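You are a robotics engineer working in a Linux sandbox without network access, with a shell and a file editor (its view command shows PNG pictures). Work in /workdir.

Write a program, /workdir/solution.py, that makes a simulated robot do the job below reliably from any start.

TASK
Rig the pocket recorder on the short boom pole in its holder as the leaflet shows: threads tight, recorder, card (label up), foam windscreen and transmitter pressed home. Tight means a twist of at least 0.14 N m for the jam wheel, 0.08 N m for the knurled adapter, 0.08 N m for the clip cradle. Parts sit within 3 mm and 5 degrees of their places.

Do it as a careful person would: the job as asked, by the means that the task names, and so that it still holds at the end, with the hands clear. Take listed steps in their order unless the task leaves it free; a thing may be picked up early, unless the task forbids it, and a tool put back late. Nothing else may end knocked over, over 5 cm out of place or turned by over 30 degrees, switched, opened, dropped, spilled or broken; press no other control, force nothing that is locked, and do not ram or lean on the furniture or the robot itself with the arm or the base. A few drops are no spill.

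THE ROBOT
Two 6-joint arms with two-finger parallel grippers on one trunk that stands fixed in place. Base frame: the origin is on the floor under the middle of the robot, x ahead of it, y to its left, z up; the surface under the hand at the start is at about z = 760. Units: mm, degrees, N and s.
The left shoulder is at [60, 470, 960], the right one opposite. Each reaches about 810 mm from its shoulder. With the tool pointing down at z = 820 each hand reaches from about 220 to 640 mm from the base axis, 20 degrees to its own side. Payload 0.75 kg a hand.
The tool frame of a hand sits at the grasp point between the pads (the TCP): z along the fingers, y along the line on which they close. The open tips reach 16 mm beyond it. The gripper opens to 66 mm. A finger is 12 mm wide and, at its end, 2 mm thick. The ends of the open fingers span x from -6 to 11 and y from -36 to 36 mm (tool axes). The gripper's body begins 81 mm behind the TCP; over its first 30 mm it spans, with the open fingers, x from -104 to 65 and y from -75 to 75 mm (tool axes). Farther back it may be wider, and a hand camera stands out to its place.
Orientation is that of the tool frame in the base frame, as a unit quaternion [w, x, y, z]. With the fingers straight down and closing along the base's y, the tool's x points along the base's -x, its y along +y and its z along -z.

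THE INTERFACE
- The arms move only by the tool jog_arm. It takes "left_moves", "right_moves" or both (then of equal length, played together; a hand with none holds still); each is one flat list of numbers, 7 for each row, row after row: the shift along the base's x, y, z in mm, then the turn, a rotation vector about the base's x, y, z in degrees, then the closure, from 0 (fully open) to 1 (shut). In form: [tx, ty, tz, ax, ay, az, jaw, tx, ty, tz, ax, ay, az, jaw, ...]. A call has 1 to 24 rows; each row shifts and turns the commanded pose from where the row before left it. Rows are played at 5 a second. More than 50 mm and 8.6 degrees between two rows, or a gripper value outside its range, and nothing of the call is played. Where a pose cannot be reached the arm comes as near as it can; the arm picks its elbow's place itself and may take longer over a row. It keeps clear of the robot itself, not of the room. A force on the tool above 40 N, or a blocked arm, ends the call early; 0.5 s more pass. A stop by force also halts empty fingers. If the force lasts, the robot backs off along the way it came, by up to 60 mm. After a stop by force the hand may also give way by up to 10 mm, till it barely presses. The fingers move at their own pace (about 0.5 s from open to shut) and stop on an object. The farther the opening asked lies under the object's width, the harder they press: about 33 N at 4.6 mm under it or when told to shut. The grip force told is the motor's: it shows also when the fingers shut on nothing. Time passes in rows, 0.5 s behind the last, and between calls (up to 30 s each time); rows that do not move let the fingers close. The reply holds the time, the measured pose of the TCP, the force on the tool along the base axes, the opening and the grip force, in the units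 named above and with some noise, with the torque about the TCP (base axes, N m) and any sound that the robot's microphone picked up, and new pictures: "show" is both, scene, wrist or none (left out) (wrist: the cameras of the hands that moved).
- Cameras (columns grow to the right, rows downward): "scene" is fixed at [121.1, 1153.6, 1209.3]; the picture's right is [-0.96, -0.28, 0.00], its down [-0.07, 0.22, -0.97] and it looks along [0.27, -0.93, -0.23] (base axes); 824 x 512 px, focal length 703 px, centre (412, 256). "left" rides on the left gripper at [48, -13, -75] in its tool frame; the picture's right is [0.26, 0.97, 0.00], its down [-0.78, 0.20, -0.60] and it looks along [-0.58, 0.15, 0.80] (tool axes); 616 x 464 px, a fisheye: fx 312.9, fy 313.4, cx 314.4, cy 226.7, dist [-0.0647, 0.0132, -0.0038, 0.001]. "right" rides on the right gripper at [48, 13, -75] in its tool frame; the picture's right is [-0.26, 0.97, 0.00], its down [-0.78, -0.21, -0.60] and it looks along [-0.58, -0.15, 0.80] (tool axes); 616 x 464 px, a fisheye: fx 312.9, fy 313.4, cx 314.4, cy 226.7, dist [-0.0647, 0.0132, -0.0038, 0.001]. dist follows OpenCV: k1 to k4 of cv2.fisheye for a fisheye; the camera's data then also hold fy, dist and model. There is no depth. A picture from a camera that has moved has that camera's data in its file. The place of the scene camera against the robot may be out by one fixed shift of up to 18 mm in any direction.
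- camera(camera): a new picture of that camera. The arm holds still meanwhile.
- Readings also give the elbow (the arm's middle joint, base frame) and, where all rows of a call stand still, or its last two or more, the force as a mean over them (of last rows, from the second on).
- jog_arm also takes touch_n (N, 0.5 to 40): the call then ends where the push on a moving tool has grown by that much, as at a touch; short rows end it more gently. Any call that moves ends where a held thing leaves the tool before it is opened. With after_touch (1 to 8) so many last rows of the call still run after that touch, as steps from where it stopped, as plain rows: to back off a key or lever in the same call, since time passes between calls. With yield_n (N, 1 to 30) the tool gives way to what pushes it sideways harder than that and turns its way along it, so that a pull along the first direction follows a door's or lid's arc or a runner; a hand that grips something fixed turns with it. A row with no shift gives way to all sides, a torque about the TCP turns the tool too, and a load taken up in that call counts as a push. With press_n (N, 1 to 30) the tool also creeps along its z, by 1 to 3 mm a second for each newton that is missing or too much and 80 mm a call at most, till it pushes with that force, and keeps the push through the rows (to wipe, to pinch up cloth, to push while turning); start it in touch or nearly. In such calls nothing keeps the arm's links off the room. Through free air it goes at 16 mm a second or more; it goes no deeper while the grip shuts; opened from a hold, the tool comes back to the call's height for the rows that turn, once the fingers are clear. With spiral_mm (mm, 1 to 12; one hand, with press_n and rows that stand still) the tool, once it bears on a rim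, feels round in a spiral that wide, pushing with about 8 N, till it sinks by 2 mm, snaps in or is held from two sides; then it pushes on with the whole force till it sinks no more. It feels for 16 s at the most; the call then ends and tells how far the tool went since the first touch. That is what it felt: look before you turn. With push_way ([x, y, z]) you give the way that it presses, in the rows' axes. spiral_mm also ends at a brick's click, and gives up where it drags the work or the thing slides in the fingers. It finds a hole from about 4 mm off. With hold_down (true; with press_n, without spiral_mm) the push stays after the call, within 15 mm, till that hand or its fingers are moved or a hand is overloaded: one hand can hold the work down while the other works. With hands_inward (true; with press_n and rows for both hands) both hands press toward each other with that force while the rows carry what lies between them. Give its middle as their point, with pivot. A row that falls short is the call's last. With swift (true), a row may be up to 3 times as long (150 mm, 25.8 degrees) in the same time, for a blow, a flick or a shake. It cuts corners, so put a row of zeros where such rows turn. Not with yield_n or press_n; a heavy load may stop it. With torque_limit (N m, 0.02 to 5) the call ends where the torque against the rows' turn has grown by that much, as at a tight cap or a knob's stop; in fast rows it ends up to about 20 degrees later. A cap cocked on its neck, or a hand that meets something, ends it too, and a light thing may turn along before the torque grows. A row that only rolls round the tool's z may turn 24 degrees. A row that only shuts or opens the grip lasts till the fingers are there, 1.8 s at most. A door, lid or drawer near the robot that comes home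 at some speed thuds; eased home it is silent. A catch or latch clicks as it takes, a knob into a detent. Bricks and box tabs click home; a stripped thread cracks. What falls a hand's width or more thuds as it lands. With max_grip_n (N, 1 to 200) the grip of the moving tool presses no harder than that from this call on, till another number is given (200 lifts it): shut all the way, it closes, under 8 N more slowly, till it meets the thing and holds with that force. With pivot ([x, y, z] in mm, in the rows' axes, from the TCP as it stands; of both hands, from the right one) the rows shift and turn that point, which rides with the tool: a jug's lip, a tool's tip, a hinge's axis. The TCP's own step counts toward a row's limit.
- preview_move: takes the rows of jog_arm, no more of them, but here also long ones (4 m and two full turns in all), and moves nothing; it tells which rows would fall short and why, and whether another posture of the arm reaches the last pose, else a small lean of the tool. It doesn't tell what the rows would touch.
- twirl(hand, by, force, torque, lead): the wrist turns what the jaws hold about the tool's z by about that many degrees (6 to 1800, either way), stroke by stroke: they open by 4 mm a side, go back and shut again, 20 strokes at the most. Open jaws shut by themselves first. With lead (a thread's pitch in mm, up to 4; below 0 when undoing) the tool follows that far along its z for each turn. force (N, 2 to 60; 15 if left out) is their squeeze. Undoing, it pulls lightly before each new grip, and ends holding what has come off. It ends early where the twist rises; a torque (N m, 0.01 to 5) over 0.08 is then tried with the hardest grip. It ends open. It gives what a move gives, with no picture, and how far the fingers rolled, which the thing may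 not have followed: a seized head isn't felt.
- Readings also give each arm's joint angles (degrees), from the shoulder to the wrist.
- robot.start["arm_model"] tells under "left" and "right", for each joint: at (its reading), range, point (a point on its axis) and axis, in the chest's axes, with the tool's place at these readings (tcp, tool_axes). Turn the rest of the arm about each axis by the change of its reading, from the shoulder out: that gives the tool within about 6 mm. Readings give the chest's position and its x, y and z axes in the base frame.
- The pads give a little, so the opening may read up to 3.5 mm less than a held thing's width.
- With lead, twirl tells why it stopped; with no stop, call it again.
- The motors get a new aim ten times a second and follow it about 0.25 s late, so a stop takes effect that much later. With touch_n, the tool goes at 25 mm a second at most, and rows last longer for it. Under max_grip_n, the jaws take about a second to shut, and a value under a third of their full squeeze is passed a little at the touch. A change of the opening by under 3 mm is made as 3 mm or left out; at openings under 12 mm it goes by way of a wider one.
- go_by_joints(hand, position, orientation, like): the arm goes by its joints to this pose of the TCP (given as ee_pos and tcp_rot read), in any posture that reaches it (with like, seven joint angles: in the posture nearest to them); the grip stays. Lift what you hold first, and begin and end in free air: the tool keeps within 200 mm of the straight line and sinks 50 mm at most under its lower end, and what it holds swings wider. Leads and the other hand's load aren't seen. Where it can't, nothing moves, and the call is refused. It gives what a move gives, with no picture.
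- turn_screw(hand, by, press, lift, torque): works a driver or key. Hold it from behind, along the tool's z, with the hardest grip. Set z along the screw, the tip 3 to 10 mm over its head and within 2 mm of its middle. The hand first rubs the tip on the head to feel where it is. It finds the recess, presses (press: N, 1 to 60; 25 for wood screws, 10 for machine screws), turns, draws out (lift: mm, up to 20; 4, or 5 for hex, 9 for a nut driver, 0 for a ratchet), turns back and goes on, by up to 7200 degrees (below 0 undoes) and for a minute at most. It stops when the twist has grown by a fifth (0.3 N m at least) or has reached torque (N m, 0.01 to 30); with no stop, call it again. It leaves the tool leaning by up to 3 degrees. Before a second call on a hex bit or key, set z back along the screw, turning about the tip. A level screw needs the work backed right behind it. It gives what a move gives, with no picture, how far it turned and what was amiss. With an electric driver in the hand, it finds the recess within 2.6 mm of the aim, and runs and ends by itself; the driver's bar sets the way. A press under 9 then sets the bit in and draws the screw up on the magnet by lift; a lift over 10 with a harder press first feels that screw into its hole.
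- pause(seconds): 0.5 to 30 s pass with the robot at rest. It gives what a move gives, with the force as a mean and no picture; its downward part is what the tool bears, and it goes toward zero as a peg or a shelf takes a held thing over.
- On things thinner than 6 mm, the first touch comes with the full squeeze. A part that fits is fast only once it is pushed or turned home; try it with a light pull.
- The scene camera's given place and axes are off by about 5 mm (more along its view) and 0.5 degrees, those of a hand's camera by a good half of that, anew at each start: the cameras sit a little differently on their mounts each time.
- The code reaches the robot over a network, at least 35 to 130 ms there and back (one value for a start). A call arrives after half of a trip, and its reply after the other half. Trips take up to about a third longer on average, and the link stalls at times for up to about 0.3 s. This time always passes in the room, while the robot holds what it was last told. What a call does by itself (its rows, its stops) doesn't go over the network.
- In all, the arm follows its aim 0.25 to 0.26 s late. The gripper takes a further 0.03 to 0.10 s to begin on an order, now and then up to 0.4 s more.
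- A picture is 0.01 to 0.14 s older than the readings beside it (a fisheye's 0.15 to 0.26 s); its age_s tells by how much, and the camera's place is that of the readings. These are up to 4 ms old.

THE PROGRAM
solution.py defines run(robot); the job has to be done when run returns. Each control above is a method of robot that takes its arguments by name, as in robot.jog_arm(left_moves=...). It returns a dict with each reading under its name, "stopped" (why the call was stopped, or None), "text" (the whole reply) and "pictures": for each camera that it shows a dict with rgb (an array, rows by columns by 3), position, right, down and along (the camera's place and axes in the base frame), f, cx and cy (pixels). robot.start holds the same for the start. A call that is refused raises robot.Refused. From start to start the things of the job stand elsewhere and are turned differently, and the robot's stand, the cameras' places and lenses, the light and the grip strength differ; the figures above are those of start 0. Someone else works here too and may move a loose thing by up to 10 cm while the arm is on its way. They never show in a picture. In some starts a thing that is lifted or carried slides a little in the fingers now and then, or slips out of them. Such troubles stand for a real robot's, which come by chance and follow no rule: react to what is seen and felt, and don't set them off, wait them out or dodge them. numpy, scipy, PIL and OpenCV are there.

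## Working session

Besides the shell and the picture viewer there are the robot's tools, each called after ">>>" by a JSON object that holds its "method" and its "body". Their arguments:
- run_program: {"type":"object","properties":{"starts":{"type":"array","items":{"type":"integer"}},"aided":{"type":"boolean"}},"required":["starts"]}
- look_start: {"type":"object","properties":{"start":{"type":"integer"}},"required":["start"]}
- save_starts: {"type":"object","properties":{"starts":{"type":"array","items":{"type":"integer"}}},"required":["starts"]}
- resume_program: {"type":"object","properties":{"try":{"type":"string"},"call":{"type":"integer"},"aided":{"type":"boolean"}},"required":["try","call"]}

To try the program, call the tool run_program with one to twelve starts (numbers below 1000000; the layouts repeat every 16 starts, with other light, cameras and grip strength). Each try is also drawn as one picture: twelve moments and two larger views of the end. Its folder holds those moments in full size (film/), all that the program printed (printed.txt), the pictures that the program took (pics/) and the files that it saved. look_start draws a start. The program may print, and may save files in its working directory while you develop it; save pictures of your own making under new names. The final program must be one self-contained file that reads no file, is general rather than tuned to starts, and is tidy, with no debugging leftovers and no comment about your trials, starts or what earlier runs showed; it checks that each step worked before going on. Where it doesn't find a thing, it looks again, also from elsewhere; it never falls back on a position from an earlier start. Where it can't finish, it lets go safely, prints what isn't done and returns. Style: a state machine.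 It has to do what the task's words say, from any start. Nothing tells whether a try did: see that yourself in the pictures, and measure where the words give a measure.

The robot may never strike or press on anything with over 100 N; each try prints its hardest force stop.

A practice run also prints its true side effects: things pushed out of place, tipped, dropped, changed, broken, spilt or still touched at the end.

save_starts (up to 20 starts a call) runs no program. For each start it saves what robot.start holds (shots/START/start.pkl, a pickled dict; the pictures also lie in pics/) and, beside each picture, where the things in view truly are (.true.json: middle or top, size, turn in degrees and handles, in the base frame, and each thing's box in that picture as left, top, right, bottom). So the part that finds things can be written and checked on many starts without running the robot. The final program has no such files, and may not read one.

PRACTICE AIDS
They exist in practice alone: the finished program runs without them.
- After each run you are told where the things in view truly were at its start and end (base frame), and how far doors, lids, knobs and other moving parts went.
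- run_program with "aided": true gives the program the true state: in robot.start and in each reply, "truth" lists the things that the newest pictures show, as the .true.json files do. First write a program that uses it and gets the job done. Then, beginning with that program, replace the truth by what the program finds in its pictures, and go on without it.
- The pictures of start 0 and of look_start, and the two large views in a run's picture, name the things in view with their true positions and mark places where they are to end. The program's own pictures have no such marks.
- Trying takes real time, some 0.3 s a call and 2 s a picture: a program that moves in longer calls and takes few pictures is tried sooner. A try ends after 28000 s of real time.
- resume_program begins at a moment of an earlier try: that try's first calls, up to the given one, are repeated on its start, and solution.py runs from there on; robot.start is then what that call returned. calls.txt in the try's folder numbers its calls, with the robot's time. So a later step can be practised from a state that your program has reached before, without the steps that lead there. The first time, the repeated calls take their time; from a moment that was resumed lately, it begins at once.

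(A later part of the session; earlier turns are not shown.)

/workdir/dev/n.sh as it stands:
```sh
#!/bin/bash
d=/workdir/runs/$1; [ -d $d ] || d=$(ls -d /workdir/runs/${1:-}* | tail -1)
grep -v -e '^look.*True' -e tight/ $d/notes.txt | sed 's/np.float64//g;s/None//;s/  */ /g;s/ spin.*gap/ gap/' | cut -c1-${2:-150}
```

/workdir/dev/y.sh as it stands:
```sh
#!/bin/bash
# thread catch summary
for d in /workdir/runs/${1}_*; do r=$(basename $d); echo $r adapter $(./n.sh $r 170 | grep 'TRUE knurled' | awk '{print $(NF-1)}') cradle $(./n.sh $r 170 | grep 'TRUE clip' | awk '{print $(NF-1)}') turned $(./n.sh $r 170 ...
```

```bash
cd /workdir/dev; ./y.sh 055; ./n.sh 055_start85 220 | tail -120
```

```text
055_start72 adapter 131.0 175.0 176.0 cradle 120.0 179.0 179.0 -179.0 179.0 179.0 -180.0 turned 3
055_start76 adapter 74.0 120.0 120.0 cradle -45.0 121.0 180.0 180.0 -180.0 180.0 180.0 turned 3
055_start77 adapter -52.0 19.0 76.0 76.0 cradle 120.0 180.0 180.0 180.0 180.0 -179.0 turned 3
055_start78 adapter 14.0 72.0 72.0 cradle 119.0 179.0 179.0 179.0 179.0 180.0 turned 3
055_start79 adapter 45.0 105.0 105.0 cradle 121.0 179.0 179.0 180.0 179.0 -180.0 turned 4
055_start80 adapter -180.0 -120.0 -120.0 cradle 120.0 -180.0 -180.0 -176.0 -180.0 -180.0 -180.0 turned 4
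055_start81 adapter 126.0 -175.0 -175.0 cradle 120.0 180.0 180.0 180.0 180.0 -177.0 turned 4
055_start82 adapter -31.0 12.0 12.0 cradle 120.0 179.0 179.0 179.0 179.0 179.0 turned 6
055_start83 adapter -131.0 -74.0 -74.0 cradle 120.0 -180.0 -180.0 -180.0 -179.0 -177.0 turned 3
055_start84 adapter 137.0 -179.0 -179.0 cradle 120.0 180.0 180.0 -180.0 -180.0 -179.0 turned 3
055_start85 adapter -49.0 -4.0 -4.0 cradle 120.0 166.0 166.0 166.0 166.0 169.0 turned 3
055_start86 adapter 122.0 177.0 177.0 cradle 120.0 -180.0 -180.0 -180.0 -180.0 -176.0 turned 3
press 0.75 932 9.0 [-0. -0.1 0.3] F [-3. -5.4 1.3] 1.0
press 0.75 933 7.9 [-0. -0.2 0.1] F [-4.6 -4.4 1.5] 1.0
press 0.75 934 7.2 [-0.1 -0.3 0.3] F [-4.3 -3.5 -0.4] 1.0
press 1.75 935 6.2 [-0.1 -0.3 0.2] F [-5.8 -7. 1.9] 1.0
press 1.75 936 5.7 [-0.1 -0.2 0.2] F [-6.6 -6.7 0.9] 1.0
press 2.75 937 5.2 [-0.1 -0.3 0.2] F [-6.9 -5.3 0.3] 1.0
press 3.75 938 1.7 [-0. -0.2 -0. ] F [-6.3 -3.9 0.6] 1.0
 call 939 jog_arm ['heard: snap']
press 3.75 939 -0.9 [-0.1 -0.3 -0.2] F [-1.2 4. -1.4] 1.0
recorder [-0.3 -1.7 0.3 -0.2 0.1 0. ] 165.9 0.69 stack [75. 0.1] 0.48
fit card [ 0.3 -0. 0.4 -0. -0.5 -0.2] 0.67
 TRUE clip cradle [489.0, 3.0, 902.0] 166.0 0
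 TRUE recorder card [462.0, -26.0, 919.0] 76.0 90
CHECKPOINT 955 set on the foam t=1506
find foam 244 (array([ 50.4, -301.4, 21.3]), array([ 0., 1., -0.]), 0.71, 'TRUTH [-0.6 -1.4 0.1] tilt 90/90')
squarely 0.76
front 2.0950327
plan foam right grip [ 0. -1. -0.2] [-0. 0.2 -1. ] 58.0 direct 
refit foam [ 0.2 -0.7 0.5 0.4 -0.4 0.3] 0.77 1.0 TRUTH [-0.1 -1.3 -0.7] tilt 90/90
take foam [ 0.2 0.2 0.1 -0.1 -0.2 -0. ] [ 0.9 -0.2 1.8]
inspect foam [ 0.2 -0.6 -2. -2.3 0. -0.4] 0.86 0.71 37.8 TRUTH [-0.9 -1.8 0.4] tilt 88/90
inspect foam [-0.1 -0.3 0. -0.1 0. -0.1] 0.82 0.71 37.8 TRUTH [ 0.2 0. -0.2] tilt 90/92
sight [ 0. 0. 0. 0. -0. 0.] 0.0 0.0
inspect foam [ 0.3 1.6 -0.3 2.6 -0.1 -0.4] 0.89 0.76 57.0 TRUTH [0.4 0.5 1.2] tilt 92/92
sight [-0.4 -0.2 -0.1 0. -0. 0. ] 0.63 0.04
inspect foam [ 0. 0.2 -0. 0.5 -0.1 -0.1] 0.89 0.76 57.0 TRUTH [0.6 0.5 0.6] tilt 91/91
sight [-0.3 -0.1 -0.1 0. -0. 0. ] 0.63 0.05
near 990 [-1.4 -0.3 28.6 3. -0.9 2.3] F [-2.9 -2.4 -2.5] 57.0
enter 0 0 991 [-0.5 1. 27.4 3.3 -1. 2.5] F [-4.3 -2. -0.9] 57.0
enter 0 0 992 [ 0.1 1.1 28. 3.1 -0.8 2.7] F [-1.1 -0.6 -1.4] 57.0
enter 0.75 0 993 [ 0.3 1.1 28.4 3. -0.9 2.7] F [-1.7 -0.2 -2.1] 57.0
enter 0 0 994 [ 0.4 1.5 28.3 3. -0.9 2.7] F [ 0.3 0.1 -0.3] 57.0
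enter 0 1 995 [ 1.8 2.6 24.6 4.4 -1.2 2.9] F [-3.2 -3.5 -2.6] 57.0
enter 2.5 1 996 [-0.3 1.3 22.4 4.9 -1.1 2.8] F [-2.7 -3.4 -3.3] 57.0
enter 2.5 1 997 [ 0.8 1.3 18.5 0.1 0. 0.3] F [-6.2 -6.5 -3.5] 57.0
inspect foam [ 0. -0.1 0. -0.4 -0. -0. ] 0.78 0.76 57.0 TRUTH [0.7 0.4 1. ] tilt 89/89
 TRUE foam windscreen [462.0, -104.0, 919.0] 166.0 89
CHECKPOINT 1000 press the foam home t=1578
press 1.25 1001 13.4 [-0.8 0.2 -1.3] F [-6.8 -6.1 -2.6] 57.0
press 1.25 1002 11.7 [-0.8 0.2 -1.4] F [-7. -6.1 -2.3] 57.0
press 1.25 1003 8.3 [-0.8 0.2 -1.2] F [-6.6 -7.1 -1.8] 57.0
press 1.25 1004 5.5 [-0.7 0.2 -1.5] F [-6.4 -6.7 -2.1] 57.0
press 1.25 1005 3.2 [-0.7 0.2 -1.4] F [-7.3 -6.8 -3.1] 57.0
press 1.25 1006 0.8 [-0.9 0.2 -1.1] F [-7.6 -8. -2.6] 57.0
press 1.25 1007 0.6 [-1. 0.3 -1.1] F [-7.4 -8.8 -1.5] 57.0
press 2.35 1008 0.6 [-1. 0.2 -1.3] F [-6.7 -7.7 -3.1] 57.0
press 3.45 1009 0.5 [-1. 0.2 -1.2] F [-5.6 -6.4 -0.7] 57.0
 call 1010 jog_arm ['heard: snap']
press 4.55 1010 -0.4 [-1.1 0.3 -1.1] F [ -7.9 -11.2 -2.6] 57.0
recorder [-0.7 -1. 0.3 -0.1 0.3 0. ] 166.1 0.69 stack [75.4 0.9] 0.49
fit foam [-0.2 0.6 -0.3 -0.1 0. 0.5] 0.65
 TRUE clip cradle [489.0, 3.0, 902.0] 166.0 0
 TRUE foam windscreen [467.0, -86.0, 918.0] 166.0 90
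CHECKPOINT 1026 set in the transmitter t=1617
find transmitter 239 (array([ -61.6, -160.4, 8.2]), array([0., 1., 0.]), 0.83, 'TRUTH [-0.6 -0.5 0.4] tilt 89/90')
plug [[5.8, 1.2], [0.3, 0.2]]
plan transmitter right grip [ 0. -1. -0.] [-0. 0. -1.] 20.0 relay (array([-87.3, -96.4, 8.1]), array([0., 1., 0.]))
refit transmitter [-0.1 -0.2 0.2 0.6 -0.1 -1.2] 0.76 1.0 TRUTH [-0.7 -0.3 -0.1] tilt 90/90
take transmitter [ 0.5 -0.4 0.5 -0.1 -0. -0.1] [2. 1.3 2.4]
inspect transmitter [ 0.4 0.9 -0.1 -0.1 -0.3 -0.1] 0.69 0.7 18.9 TRUTH [-1.1 -0.6 0.8] tilt 90/90
inspect transmitter [-0. -0.4 -0.1 -0.2 -0.1 0.2] 0.8 0.7 18.9 TRUTH [-0.9 -0. 0.2] tilt 89/90
find transmitter 244 (array([-69. , -29.5, 8.4]), array([-0., 1., -0.]), 0.86, 'TRUTH [ 2.2 13.2 0.3] tilt 90/90')
plug [[2.0, 0.9], [3.9, 7.2]]
plan transmitter left grip [ 0. -0.7 -0.7] [-0. 0.7 -0.7] 20.0 direct 
refit transmitter [-0. 0.5 0.3 -0.2 0. -0.2] 0.9 1.0 TRUTH [-0.6 -0. 0.8] tilt 89/90
take transmitter [-0.9 -1. 0.3 0. 0.1 0. ] [-4.2 6.3 1.9]
inspect transmitter [ 0.2 0.1 -0.2 0.3 -0.3 0.1] 0.82 0.68 18.9 TRUTH [-0.5 -0.1 0.7] tilt 89/90
inspect transmitter [ 0. -0.4 -0. -0.9 -0. -0.1] 0.71 0.68 18.9 TRUTH [-0. 1. 0.6] tilt 89/90
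sight [ 0.6 -1.1 0.2 -0. -0. 0. ] 0.73 0.15
inspect transmitter [ 0.1 -0.2 -0.1 -0.4 -0.1 0.2] 0.69 0.67 18.9 TRUTH [-0.3 1. 1.7] tilt 89/91
sight [ 0. -0.1 0.4 -0. -0. 0. ] 0.6 0.25
inspect transmitter [-0.1 0.1 -0. -0.5 0.1 0. ] 0.7 0.69 18.9 TRUTH [0.3 0.8 1. ] tilt 88/91
sight [ 0. -0.1 -0.4 -0. -0. 0. ] 0.74 0.18
near 1083 [-0.3 -0.6 17.8 -0.8 0.2 -0.5] F [ 6.2 -1.7 0.2] 18.9
enter 0 0 1084 [ 0.6 -1.5 17.3 -0.6 0.5 0.1] F [ 4.1 -2.2 0. ] 18.9
enter 0 0 1085 [ 0.8 -1.7 16.7 -0.3 0.7 0.2] F [ 2.1 -1.4 -0.2] 18.9
enter 3 0 1086 [ 3.3 -3.9 13.4 -0.2 0.1 0. ] F [ 3.7 1.3 -1.2] 18.9
enter 3 0 1087 [ 2. -4.8 13. 0.1 0.3 -0.4] F [ 4.7 2.4 -0.3] 18.9
enter 3 1 1088 [ 0.3 -3.3 13.3 0.8 0.9 -0.1] F [-0.4 5.1 -0.9] 18.9
enter 3 2 1089 [ 0.9 -0.1 9.4 1.8 0.8 -0.3] F [ 6.1 -0.6 0.6] 18.9
inspect transmitter [-0.1 -0.1 -0. 0.6 0.2 -0. ] 0.63 0.61 18.9 TRUTH [-0. 1.2 0.8] tilt 92/93
 TRUE plug-in transmitter [504.0, 68.0, 921.0] 167.0 93
CHECKPOINT 1092 press the transmitter home t=1723
press 1.5 1093 10.4 [-0.3 0.1 0.4] F [-4.8 6. 2. ] 18.9
press 2.5 1094 9.1 [-0.2 0.1 0.3] F [-0.8 4.7 0.9] 18.9
press 2.5 1095 8.9 [-0.1 0. 0.4] F [0.8 4.8 0.2] 18.9
press 3.5 1096 8.5 [-0.2 0. 0.5] F [6. 2.2 1.6] 18.9
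press 4.5 1097 5.5 [-0.1 0. 0.2] F [2.2 4. 0.4] 18.9
press 4.5 1098 5.1 [-0.1 0. 0.1] F [-5.4 8.6 0. ] 18.9
touch right [0.3 1. 0. ] [ 0. 0. -1.] 4.699681003325242
look 142 call 1106 right False [-0.1 -0. -0.2 -0. 0. 0. ]
refit foam [-1.5 -1.8 0.2 0.3 -0.5 -0.1] 0.54 0.78 TRUTH [-2.1 1.1 -0.8] tilt 90/90
touched [ 1.5 4.4 -0.1 0.9 -0.4 -1.4] [ 0.7 1.1 -2.9]
touched [ 1.6 4.2 -0.3 1. -0.1 -1.4] [ 0.8 -1.1 -1.9]
touch left [-0.3 -1. -0.2] [ 0. 0.2 -1. ] 4.677733898776461
look 143 call 1115 left False [ 0.3 -0.3 -0.1 -0.2 -0.3 -0. ]
refit transmitter [ 0.1 -0.9 -0.2 1.2 0.6 -0.6] 0.63 0.64 TRUTH [-0.9 0.9 -0.8] tilt 90/91
touched [-1.6 -2.1 0.5 0.6 0. -1. ] [ 7.8 1.4 -1.8]
touched [-0.9 -2.4 -0.1 0.7 -0. -0.8] [ 1.2 1.6 -1.3]
between 1123 4.5 [2.3 3.4 0.4] [1.4 1. 1.6] [-0.3 -2. -1.9] [-8.7 8.3 1.6]
between 1125 7.0 [3.9 1.3 0.4] [-1.4 -3.9 -0.3] [-0.4 -1.5 -0.8] [ 6.9 6.6 -0.8]
between 1127 9.5 [ 1.6 1.7 -0.1] [ -7.8 -12.1 0.7] [-0.1 -1.3 -0.7] [ 6.2 11.1 -0.8]
between 1129 12.0 [1.1 1.8 0.1] [ -9.2 -14.2 1. ] [-0.2 -1.2 -0.7] [-1.1 16.5 2.1]
 call 1131 jog_arm ['heard: snap']
between 1131 14.5 [ 1.2 1.8 -0.2] [ -8.1 -16.3 -0.3] [ 3.4 3. -1.3] [-1.9 18.7 0.9]
recorder [-0.5 -1.3 1. -0.1 0.5 0. ] 168.4 0.74 stack [75.3 0.8] 0.44
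fit transmitter [ 0.2 0.1 0.2 0.1 -0.1 0.3] 0.72
 TRUE clip cradle [489.0, 3.0, 902.0] 169.0 0
 TRUE plug-in transmitter [501.0, 59.0, 922.0] 168.0 90
CHECKPOINT 1154 leave the rig tight t=1832
crank right lean 40 left 42.800325942906284
crank 1163 43 11.8 2.0 4.7 -1.7 [-5.1 -6.7 -0.3]
crank 1164 31 13.7 2.0 4.8 -0.5 [-6.2 -6.7 -0.6]
crank 1165 17 10.1 2.0 4.6 -0.9 [-5.9 -7.7 -0.8]
crank 1167 -1 4.6 2.0 -4.9 -1.5 [-12.1 -10. 1.3]
crank 1168 -6 1.5 2.0 -6.5 -1.3 [-16. -10.9 1.7]
crank 1169 -8 0.3 4.5 -6.6 -1.8 [-5.5 2.2 3.8]
crank 1170 -8 -0.7 7.0 -5.6 -1.7 [-12.1 1. 0.3]
crank 1171 -7 -0.1 9.5 -5.1 -1.9 [-14.6 1.1 -1. ]
recorder [-0.8 -1.4 -0.2 -0.3 0. 0. ] 165.9 0.74 stack [75.8 0.8] 0.5
```

```bash
cd /workdir/src; wc -l *; cat 80_rigging*
```

```text
   192 10_geometry.py
   239 20_board.py
    99 30_calibration.py
   145 40_shapes.py
   171 45_fitting.py
   290 48_finding.py
    72 50_room.py
   255 55_hand.py
   292 60_bench.py
   388 70_handling.py
   285 80_rigging.py
   288 85_pressing.py
    52 90_machine.py
  2768 total
# ----------------------------------------------------------------------------------------------------------------------
# The threads
# ----------------------------------------------------------------------------------------------------------------------
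class Thread:
    """Heights of a part's lower face: on the screw's end, where the thread begins, and when it is tight."""

    def __init__(self, rim, home, turns, pitch):
        self.rim, self.home, self.pitch = rim, home, pitch
        self.entry = home + turns * pitch


ADAPTER_HOME = STUD_SHOULDER + WHEEL_HEIGHT
THREADS = {"wheel": Thread(STUD_TOP, STUD_SHOULDER, 4, 1.59),
           "adapter": Thread(STUD_TOP, ADAPTER_HOME, 3, 1.59),
           "cradle": Thread(ADAPTER_HOME + ADAPTER_HEIGHT + 0.3, ADAPTER_HOME + ADAPTER_BODY, 4, 1.27)}
TWISTS = {"wheel": 0.25, "adapter": 0.12}
CRADLE_YAW, FIRST_TURN, STROKE_STEP = 180.0, 60.0, 7.5
CRANK_SPOT, CRANK_BITE, CRANK_FORCE = np.array([35.0, -37.0, CRADLE_FLOOR + 15.0]), 7.0, 9.5


class Screwer(Handler):
    def __init__(self, robot):
        super().__init__(robot)
        self.to_turn, self.stop_yaw = {}, CRADLE_YAW

    def on_stud(self, height, yaw=0.0, offset=(0.0, 0.0)):
        return flat(*(self.parts["stud"][:2, 3] + offset), height, yaw)

    def fit_near(self, pictures, pieces, frame, spread, covers=()):
        """A fit from the expected place; if that is poor, the best of fits from other places and turns."""
        fit = Fit(pictures, pieces, frame, spread, (14, 10, 7, 5, 3, 2, 2), covers)
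        if fit.quality < 0.45:
            guesses = [shifted(frame, shift) for shift in corners(np.arange(-24, 25, 8), np.arange(-24, 25, 8), (0,))]
            guesses += [swung(frame, self.parts["stud"][:3, 3], yaw * EZ) for yaw in range(10, 360, 10)]
            other = max((Fit(pictures, pieces, guess, spread, (14, 10, 7, 5, 3, 2, 2), covers) for guess in guesses),
                        key=lambda other: other.quality)
            if other.quality > fit.quality + 0.1:
                return other
        return fit

    def move_stud(self, place):
        shift = np.r_[place[:2], 0.0] - self.on_stud(0.0)[:3, 3]
        for name in ("holder", "stud", *self.to_turn):
            self.parts[name] = shifted(self.parts[name], shift)

    def fit_stack(self, pictures, below, covers=()):
        """A fit of the stud with the parts that are tight on it."""
        pieces = SHAPES["stud"][1::2] if "adapter" in below else SHAPES["stud"]
        for name in below:
            pieces = pieces + moved(SHAPES[name], pose(THREADS[name].home * EZ))
        return self.fit_near(pictures, pieces, self.on_stud(0.0), loose((3.0, 3.0, 0.5), (0.1, 0.1, 0.5)), covers)

    def measure_stud(self, below):
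        """Find the stud's axis from close by. False if the stud is not seen."""
        pictures = []
        for _ in range(3):
            pictures = self.views(self.on_stud(98.0)[:3, 3], 140.0, 2, pictures, elevation=35.0, without=("stud", *below))
            fit = self.fit_stack(pictures, below)
            note('stud', fit.frame[:3, 3], round(fit.quality, 2))
            if fit.quality > 0.3:
                self.move_stud(fit.frame[:3, 3])
                return True
        return False

    def start_thread(self, name):
        """Set a part on the screw's end and turn it till a light pull shows that it has caught. A part comes tight
        at the yaw where it caught, so the cradle has to catch at once if it is to end along the pole."""
        thread = THREADS[name]
        self.to_turn.pop(name, None)
        below = list(THREADS)[:list(THREADS).index(name)]
        if not self.measure_stud(below) and name not in self.upset:
            raise Trouble("the stud was not seen")
        steps = ((thread.rim + 25.0, 0.0), (thread.rim, 0.0), (thread.entry, FIRST_TURN / 2), (thread.entry, FIRST_TURN))
        yaws = [CRADLE_YAW] if name == "cradle" else np.arange(0.0, 360.0, 15.0)
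        hand, way = self.fetch(name, np.array([[self.on_stud(z, yaw - turned) for z, turned in steps] for yaw in yaws]))

        def at(height, turned=0.0, offset=(0.0, 0.0)):
            return self.on_stud(height, yaw_of(way[0]) - turned, offset) @ inverse(hand.seat)

        def wind(start, end, offset):
            low = max(thread.entry, hand.part[2, 3] - 2.0) - 1.5
            turning = [at(low, turned, offset) for turned in np.r_[start, np.linspace(start, end, 12)]]
            hand.follow(hand.joints(np.array(turning)), free=False, strain=hand.strain(hand.seat[:3, 3], -3.5 * EZ))

        first = max(thread.entry, thread.rim - 2.5)
        self.travel(hand, hand.calibration.joints(at(thread.rim + 18.0)))
        for attempt in range(9):
            offset = self.random.normal(0.0, min(0.3 * attempt, 1.2), 2)
            self.inspect(hand, carried=True)
            hand.slide(at(thread.rim + 6.0), 4.0)
            hand.settle(at(thread.rim + 3.5, 0.0, offset), hand.seat[:3, 3], across=0.5, along=1.5)
            sh(hand, 'over')
            for circles in ((), (2.4,), (2.4, 3.6)):
                hand.plunge(at(first - 1.5, 0.0, offset), hand.seat[:3, 3], -EZ, circles)
                self.inspect(hand)
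                sh(hand, 'plunged')
                if hand.part[2, 3] < (first + 1.0 if circles else thread.rim - 2.5):
                    break
            offset = hand.part[:2, 3] - self.parts["stud"][:2, 3]
            if hand.part[2, 3] < thread.rim + min(0.3 + 0.6 * attempt, 2.0) and norm(offset) < 4.0:
                for _ in range(4 * (first > thread.entry)):
                    hand.push(at(thread.entry, 0.0, offset), hand.seat[:3, 3], -EZ, 1.0, lead=3.0)
                    sh(hand, 'sunk')
                    if hand.part[2, 3] < thread.entry + 1.0:
                        break
                for _ in range(2):
                    hand.push(at(thread.entry, 0.0, offset), hand.seat[:3, 3], -EZ, 4.0)
                    sh(hand, 'seated')
                trial = 10.0 if name == "cradle" and attempt < 7 else FIRST_TURN
                wind(0.0, trial, offset)
                sh(hand, 'turned')
                low = hand.part[2, 3]
                hand.plunge(shifted(hand.tool, 7.0 * EZ), hand.seat[:3, 3], EZ)
                self.inspect(hand)
                sh(hand, 'pulled')
                if hand.part[2, 3] < min(low + np.clip(-0.3 * hand.force[2], 0.0, 2.0) + 1.0, thread.entry + 3.5):
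                    wind(trial, FIRST_TURN, offset)
                    self.move_stud(self.on_stud(0.0, 0.0, 0.5 * offset)[:3, 3])
                    self.to_turn[name] = 360.0 * (thread.entry - thread.home) / thread.pitch - FIRST_TURN
                    self.release(hand)
                    self.parts[name] = self.on_stud(thread.entry, yaw_of(self.parts[name]))
                    return
            hand.slide(shifted(hand.tool, (thread.rim + 10.0 - hand.part[2, 3]) * EZ), 4.0)
            hand.slide(at(thread.rim + 12.0))
        raise Trouble("the %s did not catch its thread" % name)

    def measure_height(self, name):
        """Look at a part on the stud from the side, and tell how far it stands over its seat."""
        frame, pictures = self.parts[name], []
        for _ in range(2):
            pictures = self.views(apply(frame, middle_of(name)), 150.0, 2, pictures, elevation=35.0,
                                  without=("stud", *THREADS))
            fit = self.fit_near(pictures, SHAPES[name], frame, loose(3.0, (0.3, 0.3, 8.0)))
            note('height', name, fit.frame[:3, 3], round(yaw_of(fit.frame), 1), round(fit.quality, 2))
            if fit.quality > 0.3:
                self.move_stud(fit.frame[:3, 3])
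                self.parts[name] = flat(*fit.frame[:3, 3], yaw_of(fit.frame))
                return fit.frame[2, 3] - THREADS[name].home
        raise Lost("the %s was not seen on the stud" % name)

    def sweep(self, name):
        """The hand and the tool frames of the best clockwise stroke round a part that is down on the stud."""
        azimuths = -STROKE_STEP * np.arange(48 + 20)
        boxes, best = self.boxes(name, "stud"), (-np.inf, None, None)
        centre = self.on_stud(THREADS[name].home)
        for hand in self.hands.values():
            for lean, spin, _ in corners(np.arange(0, 56, 5), (0, 180), (0,)):
                turns = tool_turns(azimuths, lean, spin)
                tools = centre @ (pinches(4.6 * EZ, turns, 6.5) if name == "wheel" else ring_grips(turns, 1.5, ADAPTER_BODY))
                ease = self.ease(hand, np.stack([tools[:-1], tools[1:]], axis=1), WIDTHS[name] + 13.0, boxes)
                q = hand.calibration.joints(tools)
                ease[np.abs(np.diff(q, axis=0)).max(axis=1) > 20.0] = -np.inf
                for count in (20, 16, 12, 8, 6):
                    worst = np.lib.stride_tricks.sliding_window_view(ease, count).min(axis=1)
                    for first in np.argsort(-worst)[:6]:
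                        score = worst[first] + 0.1 * count - lean / 30.0
                        entry = np.array([tools[first] @ pose((0.0, 0.0, -40.0)), tools[first]])
                        if score > best[0] and np.isfinite(self.ease(hand, entry[None], OPEN, boxes)[0]):
                            best = (score, hand, tools[first:first + count + 1])
        if best[1] is None:
            raise Trouble("no hand can turn the " + name)
        return best[1:]

    def stroke(self, hand, name, tools, friction):
        """Turn the gripped part along a stroke, in short steps where its seat may be near. True once it is tight."""
        index = firm = 0
        while index < len(tools) - 1:
            part = tools[index + 1:index + (7 if self.to_turn[name] > 150.0 and not firm else 2)]
            if not hand.follow(hand.joints(part), free=False) or not hand.holds(name, WIDTHS[name]):
                raise Trouble("the fingers lost the " + name)
            index, self.to_turn[name] = index + len(part), self.to_turn[name] - STROKE_STEP * len(part)
            if hand.twist - friction > TWISTS[name]:
                hand.wait(3)
            firm = firm + 1 if hand.twist - friction > TWISTS[name] else 0
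            TW.append(hand.twist - friction)
            if firm == (1 if name == "wheel" else 3):
                return True
        return False

    def run_down(self, name):
        """Turn wheel or adapter stroke by stroke, till it stands a twist well over the one asked."""
        thread, pad, wide = THREADS[name], np.array([PAD, 0.0, 10.0]), WIDTHS[name] + 13.0
        self.measure_height(name)
        hand, stroke = self.sweep(name)

        def tools():
            rise = thread.pitch * max(0.0, self.to_turn[name]) / 360.0
            return shifted(stroke, rise * (1.0 if name == "wheel" else 0.5) * EZ)

        note('sweep', name, hand.side, len(stroke) - 1, 'lean', round(180 - tilt_of(stroke[0])))
        self.travel(hand, hand.calibration.joints(tools()[0] @ pose((0.0, 0.0, -40.0))), wide)
        hand.look()
        hand.slide(tools()[0], 6.0)
        friction = []
        for part in np.array_split(tools()[1:], 6):
            hand.follow(hand.joints(part))
            friction.append(hand.twist)
        note('friction', np.array2string(np.array(friction), precision=2))
        tight = False
        while not tight:
            if self.to_turn[name] < -720.0:
                self.to_turn[name] = 0.0
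                raise Trouble("the %s did not come tight" % name)
            hand.follow(hand.joints(tools()[-2::-1]))
            hand.settle(tools()[0], pad, across=1.0, along=1.2)
            hand.grip(0.0, 13.0 if name == "wheel" else 200.0)
            tight = self.stroke(hand, name, tools(), np.median(friction))
            note('stroke', CALLS[0], round(self.to_turn[name]), (100 * np.array(TW)).round().astype(int), hand.gap, TW.clear())
            hand.relax()
            hand.grip(wide)
        self.parts[name] = self.on_stud(thread.home)
        self.withdraw(hand)
        if self.measure_height(name) > 1.3:
            raise Trouble("the %s is not down on its seat" % name)

    def crank_grip(self, riders):
        """The hand and its orientation with which the shut finger tips best go round the stud."""
        azimuth, lean, spin = corners(np.arange(-90, 91, 15), np.arange(0, 51, 5), (0, 180)).T
        turns = tool_turns(azimuth, lean, spin)
        spots = [apply(self.on_stud(THREADS["cradle"].entry, yaw), CRANK_SPOT) for yaw in range(0, 360, 30)]
        tools = pinches(np.array(spots + [spots[-1] + 30.0 * EZ]), turns[:, None], CRANK_BITE)
        boxes = self.boxes("stud", *THREADS, *riders)
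        scores = {side: self.ease(hand, tools, 0.0, boxes) - lean / 20.0 - spin / 900.0 for side, hand in self.hands.items()}
        side = max(scores, key=lambda side: scores[side].max())
        if not np.isfinite(scores[side].max()):
            raise Trouble("no hand can turn the cradle")
        return self.hands[side], turns[scores[side].argmax()]

    def cradle_to_turn(self):
        """The count of what the cradle has still to turn, corrected by how it was last seen."""
        self.to_turn["cradle"] += wrap(yaw_of(self.parts["cradle"]) - self.stop_yaw - self.to_turn["cradle"])
        return self.to_turn["cradle"]

    def crank(self, riders):
        """Drive the cradle round with the shut finger tips against the outside of a wing, till it stands a firm push."""
        def place(left):
            return self.on_stud(thread.home + thread.pitch * max(0.0, left) / 360.0, self.stop_yaw + left)

        def at(left, shift=np.zeros(3)):
            return pinches(apply(place(left), CRANK_SPOT + shift), rotation, CRANK_BITE)

        thread, tip = THREADS["cradle"], np.array([PAD, 0.0, TIP - CRANK_BITE])
        self.free_hands()
        hand, rotation = self.crank_grip(riders)
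        left, outward = self.cradle_to_turn() + 40.0, unit(CRANK_SPOT * (1, 1, 0))
        note('crank', hand.side, 'lean', round(180 - tilt_of(pose(rotation=rotation))), 'left', left)
        self.travel(hand, hand.calibration.joints(at(left, 30.0 * EZ)), 0.0)
        hand.look()
        hand.settle(at(left, 18.0 * EZ), tip, across=1.5)
        hand.slide(at(left), 5.0)
        force, crept, trim = 2.0, 0.0, np.zeros(3)
        while force <= CRANK_FORCE:
            if left < -500.0:
                raise Lost("the cradle did not come tight")
            ahead = left - np.array([0.5, 1.0]) * (2.0 if force > 2.0 else 12.0 if left > 20.0 else 7.0)
            push = -force * about(2, self.stop_yaw + ahead + 15.0)[:, :, 0]
            hand.follow(hand.joints(np.array([at(angle, trim) for angle in ahead])), free=False, rest=int(force > 2.0),
                        strain=hand.strain(tip, push))
            spot = apply(inverse(place(left)) @ hand.tool, tip)
            gone = math.degrees(np.angle(complex(*CRANK_SPOT[:2]) / complex(*spot[:2])))
            missed = (norm(CRANK_SPOT[:2]) - norm(spot[:2])) * outward + (CRANK_SPOT[2] - spot[2]) * EZ
            trim = np.clip(0.8 * trim + 0.4 * missed, -3.0, 3.0)
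            if force > 2.0 or gone < 3.0 or norm(missed) > 3.5: note('crank', CALLS[0], round(left), round(gone, 1), force, round(missed @ outward, 1), round(missed[2], 1), hand.force)
            left, crept = left - gone, crept + gone
            self.to_turn["cradle"] = min(left, self.to_turn["cradle"])
            if gone > (3.0 if force == 2.0 else 6.0) or crept > 15.0:
                force, crept = 2.0, 0.0
            elif force == 2.0 or gone < 1.5:
                force += 2.5
        hand.relax()
        hand.slide(at(left + 20.0), 4.0)
        hand.slide(shifted(hand.tool, 30.0 * EZ))
        change = place(self.to_turn["cradle"]) @ inverse(self.parts["cradle"])
        for name in riders:
            self.parts[name] = change @ self.parts[name]

    def tighten_cradle(self):
        """The cradle is tight when it stands the push after all its turns, down on the adapter."""
        self.measure_height("cradle")
        self.crank(("cradle",))
        height, left = self.measure_height("cradle"), self.cradle_to_turn()
        if height > 3.0 or (left > 20.0 and (height > 0.8 or abs(wrap(left)) > 20.0)):
            raise Trouble("the cradle is not at its stop")
        self.stop_yaw, self.to_turn["cradle"] = yaw_of(self.parts["cradle"]), 0.0
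        self.parts["cradle"][2, 3] = THREADS["cradle"].home
```

```bash
cd /workdir/dev; ./n.sh 055_start85 220 | awk '/CHECKPOINT.*cradle/{p=1} /CHECKPOINT.*recorder/{p=0} p' | head -120; ls /workdir | head -50
```

```text
CHECKPOINT 565 start the cradle t=914
stud [75. 0.5 -0.1] 0.53
find cradle 239 (array([-65.8, 281.7, 0.6]), array([ 0., -0., 1.]), 0.55, 'TRUTH [-0.7 1.8 0.9] tilt 0/0')
plan cradle left grip [ 0. -0.2 -1. ] [-0. 1. -0.2] 58.4 relay (array([-117.2, 63. , 3.5]), array([0. , 0.4, 0.9]))
refit cradle [-0. 1.7 0.2 2.3 0.1 0.2] 0.86 0.82 TRUTH [0.2 1.8 0.9] tilt 1/0
take cradle [-0.3 -0.9 0.1 0.2 0.1 -0.2] [ 2.6 -0.9 2.8]
inspect cradle [ 0.3 -1.3 0.2 -0.3 0.2 -0.5] 0.83 0.65 57.6 TRUTH [0.1 1.7 0.3] tilt 2/0
inspect cradle [-0.3 -3.1 -1.7 -5.5 0.1 0.3] 0.83 0.66 57.6 TRUTH [-0.3 1.2 1. ] tilt 14/14
find cradle 240 (array([-116.3, 62.5, 3.1]), array([0. , 0.3, 0.9]), 0.65, 'TRUTH [-0.1 0.4 0.4] tilt 20/21')
plan cradle right grip [ 0. -0.6 -0.8] [-0. 0.8 -0.6] 58.4 direct 
refit cradle [ 0. 0.5 0.5 0.1 -0.1 0.1] 0.87 0.96 TRUTH [-0.3 0.2 1.1] tilt 20/21
take cradle [ 0.3 -0.1 0.6 -0.2 0.2 -0.2] [-4.2 -9.2 1.3]
inspect cradle [ 0.5 -1.5 0.8 -0.1 -0.1 -0. ] 0.8 0.72 57.6 TRUTH [-0.3 0.8 0.4] tilt 20/21
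inspect cradle [-0.3 0.3 -0.6 0.6 0.8 -0.1] 0.79 0.72 57.6 TRUTH [-0.2 1. 0.5] tilt 1/1
over c 623 part [ 75.2 0.4 123.2] tilt 0.5 yaw -179.7 F [ 1.8 1.7 -0.6] gap 57.6
inspect cradle [-0. 0. 0. -0.1 0.2 -0.2] 0.8 0.72 57.6 TRUTH [0. 0.2 1.1] tilt 0/0
plunged c 626 part [ 74.9 0.6 117.5] tilt 0.4 yaw -179.3 F [-4.9 -5.7 4.3] gap 57.6
inspect cradle [-0.1 -0.1 -0.1 -0.3 0.2 -0.1] 0.79 0.72 57.6 TRUTH [-0.2 0.6 -0.1] tilt 0/0
plunged c 629 part [ 74.6 1. 119.5] tilt 0.3 yaw -179.4 F [-6.7 -4.8 -1.5] gap 57.6
inspect cradle [-0. 0.5 0.4 1.1 -0.1 0.1] 0.8 0.73 57.6 TRUTH [ 0.1 -0. 0.3] tilt 1/1
plunged c 632 part [ 74.8 1.1 118. ] tilt 1.3 yaw -179.9 F [-2. -1.3 3.5] gap 57.6
seated c 633 part [ 75.3 1.1 117.8] tilt 0.2 yaw 179.9 F [7.2 5.3 5.3] gap 57.6
seated c 634 part [ 75.4 1. 117.8] tilt 0.2 yaw 179.8 F [7.2 5. 6.7] gap 57.6
turned c 635 part [ 74.9 1.5 117.3] tilt 0.5 yaw 170.1 F [6.5 4.6 5.7] gap 57.6
inspect cradle [-0.1 0.4 0.6 1. 0.3 0.1] 0.75 0.73 57.6 TRUTH [0.4 0.2 0.8] tilt 0/1
pulled c 638 part [ 74.9 0.6 118.4] tilt 0.5 yaw 170.0 F [ 6.4 5.9 -2.5] gap 57.6
 TRUE clip cradle [490.0, 2.0, 907.0] 120.0 0
CHECKPOINT 643 tighten the cradle t=1052
height cradle [ 75.6 0.7 117.1] 120.2 0.61
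crank right lean 40 left 1420.2342972213864
crank 656 1420 21.6 2.0 8.3 -2.2 [-8.4 -8.2 0. ]
crank 659 1353 20.0 2.0 -3.7 2.1 [10.1 9.8 2.1]
crank 663 1288 11.0 2.0 3.0 2.0 [ 9.5 7.4 -1.1]
crank 664 1277 12.2 2.0 4.1 1.7 [8.6 7.1 0.2]
crank 665 1265 14.5 2.0 4.4 1.7 [ 8.1 6.8 -0.2]
crank 670 1172 19.1 2.0 -3.7 -1.7 [-5.1 -5.7 0.6]
crank 685 932 12.3 2.0 3.4 3.3 [ 9.1 7.4 -0.4]
crank 686 919 12.7 2.0 3.9 2.8 [7.8 7.3 0. ]
crank 687 907 14.2 2.0 4.6 1.6 [ 7.6 7. -0.8]
crank 688 892 16.7 2.0 3.6 2.0 [ 8.4 5.7 -0.7]
crank 693 794 16.6 2.0 -2.4 -2.7 [-4.5 -6.1 0.2]
crank 697 741 12.5 2.0 4.1 -0.4 [-5.8 -6.4 0.1]
crank 704 621 18.3 2.0 -3.2 1.5 [9.7 9.8 2.1]
crank 707 574 11.7 2.0 3.2 3.0 [ 9.5 7.8 -0.1]
crank 708 563 12.9 2.0 4.2 3.6 [9.1 7.3 0.5]
crank 709 550 13.3 2.0 4.5 2.7 [ 8.3 5.5 -0.6]
crank 715 445 17.8 2.0 -3.4 -2.2 [-5.5 -5.8 0.2]
crank 719 386 12.2 2.0 3.7 0.3 [-4.7 -7. -0.5]
crank 720 373 13.0 2.0 4.4 -0.1 [-5.2 -8.1 -0.3]
crank 726 264 18.5 2.0 -3.5 1.3 [9.5 9. 0.5]
crank 729 217 11.2 2.0 2.9 2.0 [8.9 8.7 0.5]
crank 730 206 11.4 2.0 3.9 2.7 [ 8.9 7. -0.4]
crank 731 194 13.3 2.0 4.3 1.7 [8.4 6.3 0.8]
crank 732 181 14.8 2.0 4.3 1.9 [ 8.2 6.5 -0.8]
crank 737 90 18.5 2.0 -2.8 -2.1 [-4.8 -5.6 -0.3]
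crank 747 -16 2.9 2.0 -3.3 -0.3 [-15.3 -10.5 1.5]
crank 748 -19 0.4 4.5 -3.6 -0.3 [-8.3 -1.6 3.5]
crank 749 -19 0.4 7.0 -3.6 -0.4 [-7. 3.6 4.4]
crank 750 -20 0.1 9.5 -3.4 -0.5 [-12.8 0.9 2.1]
height cradle [ 75.8 0.9 112.8] 165.6 0.58
 TRUE knurled adapter [488.0, 0.0, 878.0] -4.0 0
 TRUE clip cradle [489.0, 3.0, 902.0] 166.0 0
dev
pics
runs
shots
solution.py
src
start0
```

```bash
cd /workdir/src; cat 55_hand.py
```

```text
# ----------------------------------------------------------------------------------------------------------------------
# One arm with its gripper and camera
# ----------------------------------------------------------------------------------------------------------------------
OPEN = 66.0


def sag(q):
    """How far the command must lie from a posture to hold it against gravity."""
    upper, fore, _ = gravity_levers(q)
    none = np.zeros_like(upper)
    return np.stack([none, -0.95 * upper - 0.58 * fore, -0.55 * fore, none, none, none], axis=-1)


def row_between(first, second):
    return np.r_[second[:3, 3] - first[:3, 3], turn_of(second[:3, :3] @ first[:3, :3].T)]


def tolerances(way, across, along, angle):
    """The matrix that scales an error (shift and turn) by what may be missed across a way, along it and in angle."""
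    metric = np.eye(6) / angle
    metric[:3, :3] = np.outer(way, way) / along + (np.eye(3) - np.outer(way, way)) / across
    return metric


class Hand:
    """Friction gives each joint a dead band round its command; every move takes that band up ahead of the joint."""
    PLAY = np.array([0.25, 0.65, 0.52, 0.23, 0.12, 0.28])
    STIFFNESS = np.array([1.2, 3.0, 4.5, 1.8, 1.6, 1.0])
    JUMPINESS, MOST_STRAIN = 0.2, 6.6

    def __init__(self, robot, side, board):
        self.robot, self.side = robot, side
        self.kinematics = Kinematics(robot.start["arm_model"][side], robot.start["chest position"])
        self.calibration = Calibration(self.kinematics, side, board)
        self.sounds = ""
        self.read(robot.start)
        self.aim = self.q + sag(self.q)
        self.jaw = OPEN
        self.squeeze = self.told_squeeze = 200.0
        self.gain = np.ones(3, np.float32)
        self.load, self.width = None, 0.0
        self.seat = self.meant_seat = self.taken_from = np.eye(4)

    def read(self, reply):
        self.time = reply["time"]
        self.angles, self.q = reply[self.side + "_joint angles"], self.kinematics.read(reply, self.side)
        self.gap = reply[self.side + "_finger_gap"]
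        self.pinch = reply[self.side + "_finger_force"]
        self.force = np.array(reply[self.side + "_ft_force"])
        self.moment = np.array(reply[self.side + "_moment"])
        self.stopped, self.text = reply.get("stopped"), reply.get("text", "")
        self.sounds += self.text.partition("heard:")[2].partition("\n")[0]

    @property
    def tool(self):
        return self.calibration.tool(self.q)

    @property
    def part(self):
        return self.tool @ self.seat

    @property
    def twist(self):
        """The torque against a clockwise turn about the vertical, with the friction of the last joint."""
        return (self.moment @ self.tool[:3, 2]) / self.tool[2, 2]

    def joints(self, frames):
        """Readings for tool frames near the present posture, with what the latest picture showed."""
        return self.calibration.joints(inverse(self.calibration.remainder(self.q)) @ frames)

    def send(self, aims, jaw):
        """Play commanded postures, one to a row (more where a row would be too long). True if all were played."""
        steps, last = [], self.aim
        for aim in aims:
            row = row_between(*self.kinematics.forward(np.array([last, aim])))
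            count = int(max(norm(row[:3]) / 44.0, norm(row[3:]) / 8.0, np.abs(aim - last).max() / 14.0)) + 1
            steps += [last + (aim - last) * (k + 1) / count for k in range(count)]
            last = aim
        for first in range(0, len(steps), 24):
            part = steps[first:first + 24]
            frames = self.kinematics.forward(np.array([self.aim] + part))
            rows = [np.r_[row_between(a, b), np.clip(1.0 - jaw / OPEN, 0.0, 1.0)] for a, b in zip(frames, frames[1:])]
            order = {self.side + "_moves": np.ravel(rows).tolist()}
            if self.squeeze != self.told_squeeze:
                order["max_grip_n"] = self.squeeze
            try:
                self.read(self.robot.jog_arm(**order))
            except self.robot.Refused as refusal:
                raise Trouble("a move was refused: %s" % refusal)
            self.aim, self.jaw, self.told_squeeze = part[-1], jaw, self.squeeze
            cut_short = self.stopped or "as far as the arm can" in self.text
            if cut_short:
                self.hold_here()
            if self.load and not self.holds(self.load, self.width):
                raise Lost("the %s slipped out of the fingers" % self.load)
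            if cut_short:
                return False
        return True

    def hold_here(self):
        """A call that was cut short leaves the command unknown: set it so that the arm stays where it is."""
        self.aim = self.q + sag(self.q)
        frame = self.kinematics.forward(self.aim)
        x, y, z, w = Rotation.from_matrix(frame[:3, :3]).as_quat().tolist()
        try:
            self.robot.go_by_joints(hand=self.side, position=frame[:3, 3].tolist(), orientation=[w, x, y, z],
                                    like=self.angles)
        except self.robot.Refused:
            self.aim = self.q + 0.5 * sag(self.q)

    def holds(self, name, width):
        """Whether the opening of the shut fingers is that for a part of this width."""
        return (0.38 * width if name == "foam" else max(0.4, width - 6.0)) < self.gap < width + 3.5

    def strain(self, point, forces):
        """How far the command must run ahead of the joints for a point of the tool to push with these forces."""
        slope = jacobian(lambda q: apply(self.calibration.tool(q), point), self.q)[1]
        return np.degrees(np.asarray(forces, float) @ slope / 1000.0) / self.STIFFNESS

    def strongest(self, point, way):
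        """The hardest push along a way at which the arm does not yet count as blocked."""
        return self.MOST_STRAIN / np.abs(self.strain(point, way)).max()

    def follow(self, path, jaw=None, free=True, rest=0, strain=0.0):
        """Pass through postures, one to a row. In `free` air the outcome corrects what is known of the command."""
        jaw = self.jaw if jaw is None else jaw
        path = np.vstack([self.q, path])
        strain = np.broadcast_to(strain, path[1:].shape)
        ways, anchor, way = [], self.q, np.zeros(6)
        for q in path[1:]:
            moving = np.abs(q - anchor) > 0.1
            way, anchor = np.where(moving, np.sign(q - anchor), way), np.where(moving, q, anchor)
            ways.append(way)
        aims = list(path[1:] + sag(path[1:]) + np.array(ways) * self.PLAY + strain)
        aims = [self.q + sag(self.q) + 0.7 * ways[0] * self.PLAY + strain[0]] + aims + aims[-1:] * rest
        done = self.send(aims, jaw)
        if done and free:
            offset = self.aim - self.q - sag(self.q)
            went = way * (self.q - path[0]) > 0.15
            lash = np.where(went | (np.ptp(path, axis=0) > 2.0), way * self.PLAY, np.clip(offset, -self.PLAY, self.PLAY))
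            self.aim = self.aim + 0.7 * (lash - offset)
        return done

    def line(self, goal, step=10.0, angle=4.0):
        """Postures along the straight way of the tool to a frame."""
        start = self.tool
        change = step_to(start, goal)
        count = int(max(norm(change[:3]) / step, norm(change[3:]) / angle)) + 1
        return self.joints(np.array([nudged(start, change * (k + 1) / count) for k in range(count)]))

    def slide(self, goal, step=10.0, **options):
        path = self.line(goal, step)
        if self.kinematics.slack(path).min() < -8.0:
            raise Trouble("out of reach")
        return self.follow(path, **options)

    def miss(self, goal, point):
        return small_steps(self.tool @ pose(point), goal @ pose(point))

    def steering(self, point, metric, errors):
        """Joint steps that undo errors of a point of the tool. The large joints jerk, so few of them are used."""
        here = self.tool @ pose(point)
        slope = metric @ jacobian(lambda q: small_steps(here, self.calibration.tool(q) @ pose(point)), self.q)[1]
        errors, choices = np.atleast_2d(errors) @ metric, []
        for used in corners((0, 1), (0, 1), (0, 1)):
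            part = slope * np.r_[used, 1, 1, 1]
            steps = errors @ part @ np.linalg.inv(part.T @ part + 0.05 * np.eye(6))
            jerks = (norm(part.T[:3]) ** 2).sum() * self.JUMPINESS ** 2 / 2
            choices.append((np.mean(norm(errors - steps @ part.T) ** 2) + jerks, steps))
        return min(choices, key=lambda choice: choice[0])[1]

    def settle(self, goal, point=np.zeros(3), way=EZ, across=0.8, along=1.5, angle=1.5, tries=6):
        """Bring a point of the tool to its place within the tolerances across and along a way."""
        metric = tolerances(way, across, along, angle)
        for _ in range(tries):
            error = self.miss(goal, point)
            if norm(metric @ error) < 1.2:
                return True
            if not self.follow(self.q + self.steering(point, metric, error), rest=1):
                return False
        return norm(metric @ self.miss(goal, point)) < 2.0

    def plunge(self, goal, point, way, circles=(), force=0.0):
        """Press a point of the tool along a way toward its place, then rub round it in circles of these radii."""
        error = self.miss(goal, point)
        side = unit(np.cross(way, EX if abs(way[0]) < 0.8 else EY))
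        rubs = [np.r_[radius * turn(way * angle) @ side, 0, 0, 0] for radius in circles for angle in range(0, 360, 45)]
        errors = np.array([0.5 * error, error] + [error + rub for rub in rubs] + [error] * bool(rubs))
        return self.follow(self.q + self.steering(point, tolerances(way, 0.4, 1.5, 2.0), errors), free=False, rest=1,
                           strain=self.strain(point, force * way))

    def push(self, goal, point, way, force, lead=1.5):
        """Push a point of the tool along the line that leads to its place, with about that force."""
        ahead = self.miss(goal, point)[:3] @ way
        target = self.joints(shifted(goal, (lead - ahead) * way))
        self.follow([target], free=False, rest=2, strain=self.strain(point, force * way))
        return self.miss(goal, point)[:3] @ way

    def relax(self):
        """Stop pushing on whatever the tool touches."""
        self.follow([self.q], free=False)

    def wait(self, rows=1):
        return self.send([self.aim] * rows, self.jaw)

    def grip(self, jaw, squeeze=200.0):
        """Work the fingers and wait until they stand."""
        self.jaw = jaw
        if jaw < self.gap:
            self.squeeze = squeeze
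        for _ in range(4):
            before = self.gap
            self.wait(2)
            pressing = jaw < self.gap and self.pinch > 0.7 * min(squeeze, 22.0)
            if pressing or abs(self.gap - jaw) < 1.5 or abs(self.gap - before) < 0.4:
                break
        self.squeeze = squeeze

    def look(self, cells=0):
        """A picture with the camera's true pose: from the grid where it shows, else from the joints."""
        self.wait(2)
        picture = Picture(self.robot.camera(camera=self.side)["pictures"][self.side])
        picture.frame = self.tool @ self.calibration.mount
        picture.fingers = picture.hidden = paint(picture, finger_pieces(self.gap), self.tool, 14 if cells else 3)
        if self.load:
            picture.hidden = picture.hidden | paint(picture, SHAPES[self.load], self.tool @ self.seat, 8)
        green = is_green(picture.soft) & (picture.hidden == 0)
        if green.sum() > 8000:
            self.gain = (BOARD_GREEN / np.median(picture.soft[green], axis=0)).astype(np.float32)
        grid = GridFit(picture, picture.frame)
        if grid.solve(cells):
            doubt = 1.0 + 2.0 * (len(self.calibration.sightings) < 6)
            away = small_steps(picture.frame, grid.frame)
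            if cells or (norm(away[:3]) < 5.0 * doubt and norm(away[3:]) < 1.5 * doubt):
                self.calibration.add_sighting(self.q, grid.frame, grid.information)
                picture.frame, picture.located = self.tool @ self.calibration.mount, True
                if grid.support > 400:
                    picture.frame = grid.frame
        picture.soft = picture.soft * self.gain
        picture.hidden = picture.fingers
        picture.tool = picture.frame @ inverse(self.calibration.mount)
        return picture

    def find_fingers(self, picture):
        """Learn from the edges of the open fingers how the camera sits on the tool."""
        masked, picture.hidden = picture.hidden, np.zeros_like(picture.hidden)
        camera = inverse(self.calibration.mount)
        fingers = [Piece(apply(camera, piece.points), "dark") for piece in finger_pieces(self.gap)[:2]]
        fit = Fit([picture], fingers, picture.frame, loose(4.0, 0.5), (24, 16, 10, 6, 4, 3, 2, 2))
        picture.hidden = masked
        if fit.quality > 0.3:
            mount = inverse(fit.frame @ camera) @ picture.frame
            axes = np.kron(np.eye(2), mount[:3, :3])
            self.calibration.add_seat(mount, axes @ np.linalg.inv(fit.spread) @ axes.T)
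        return fit
```

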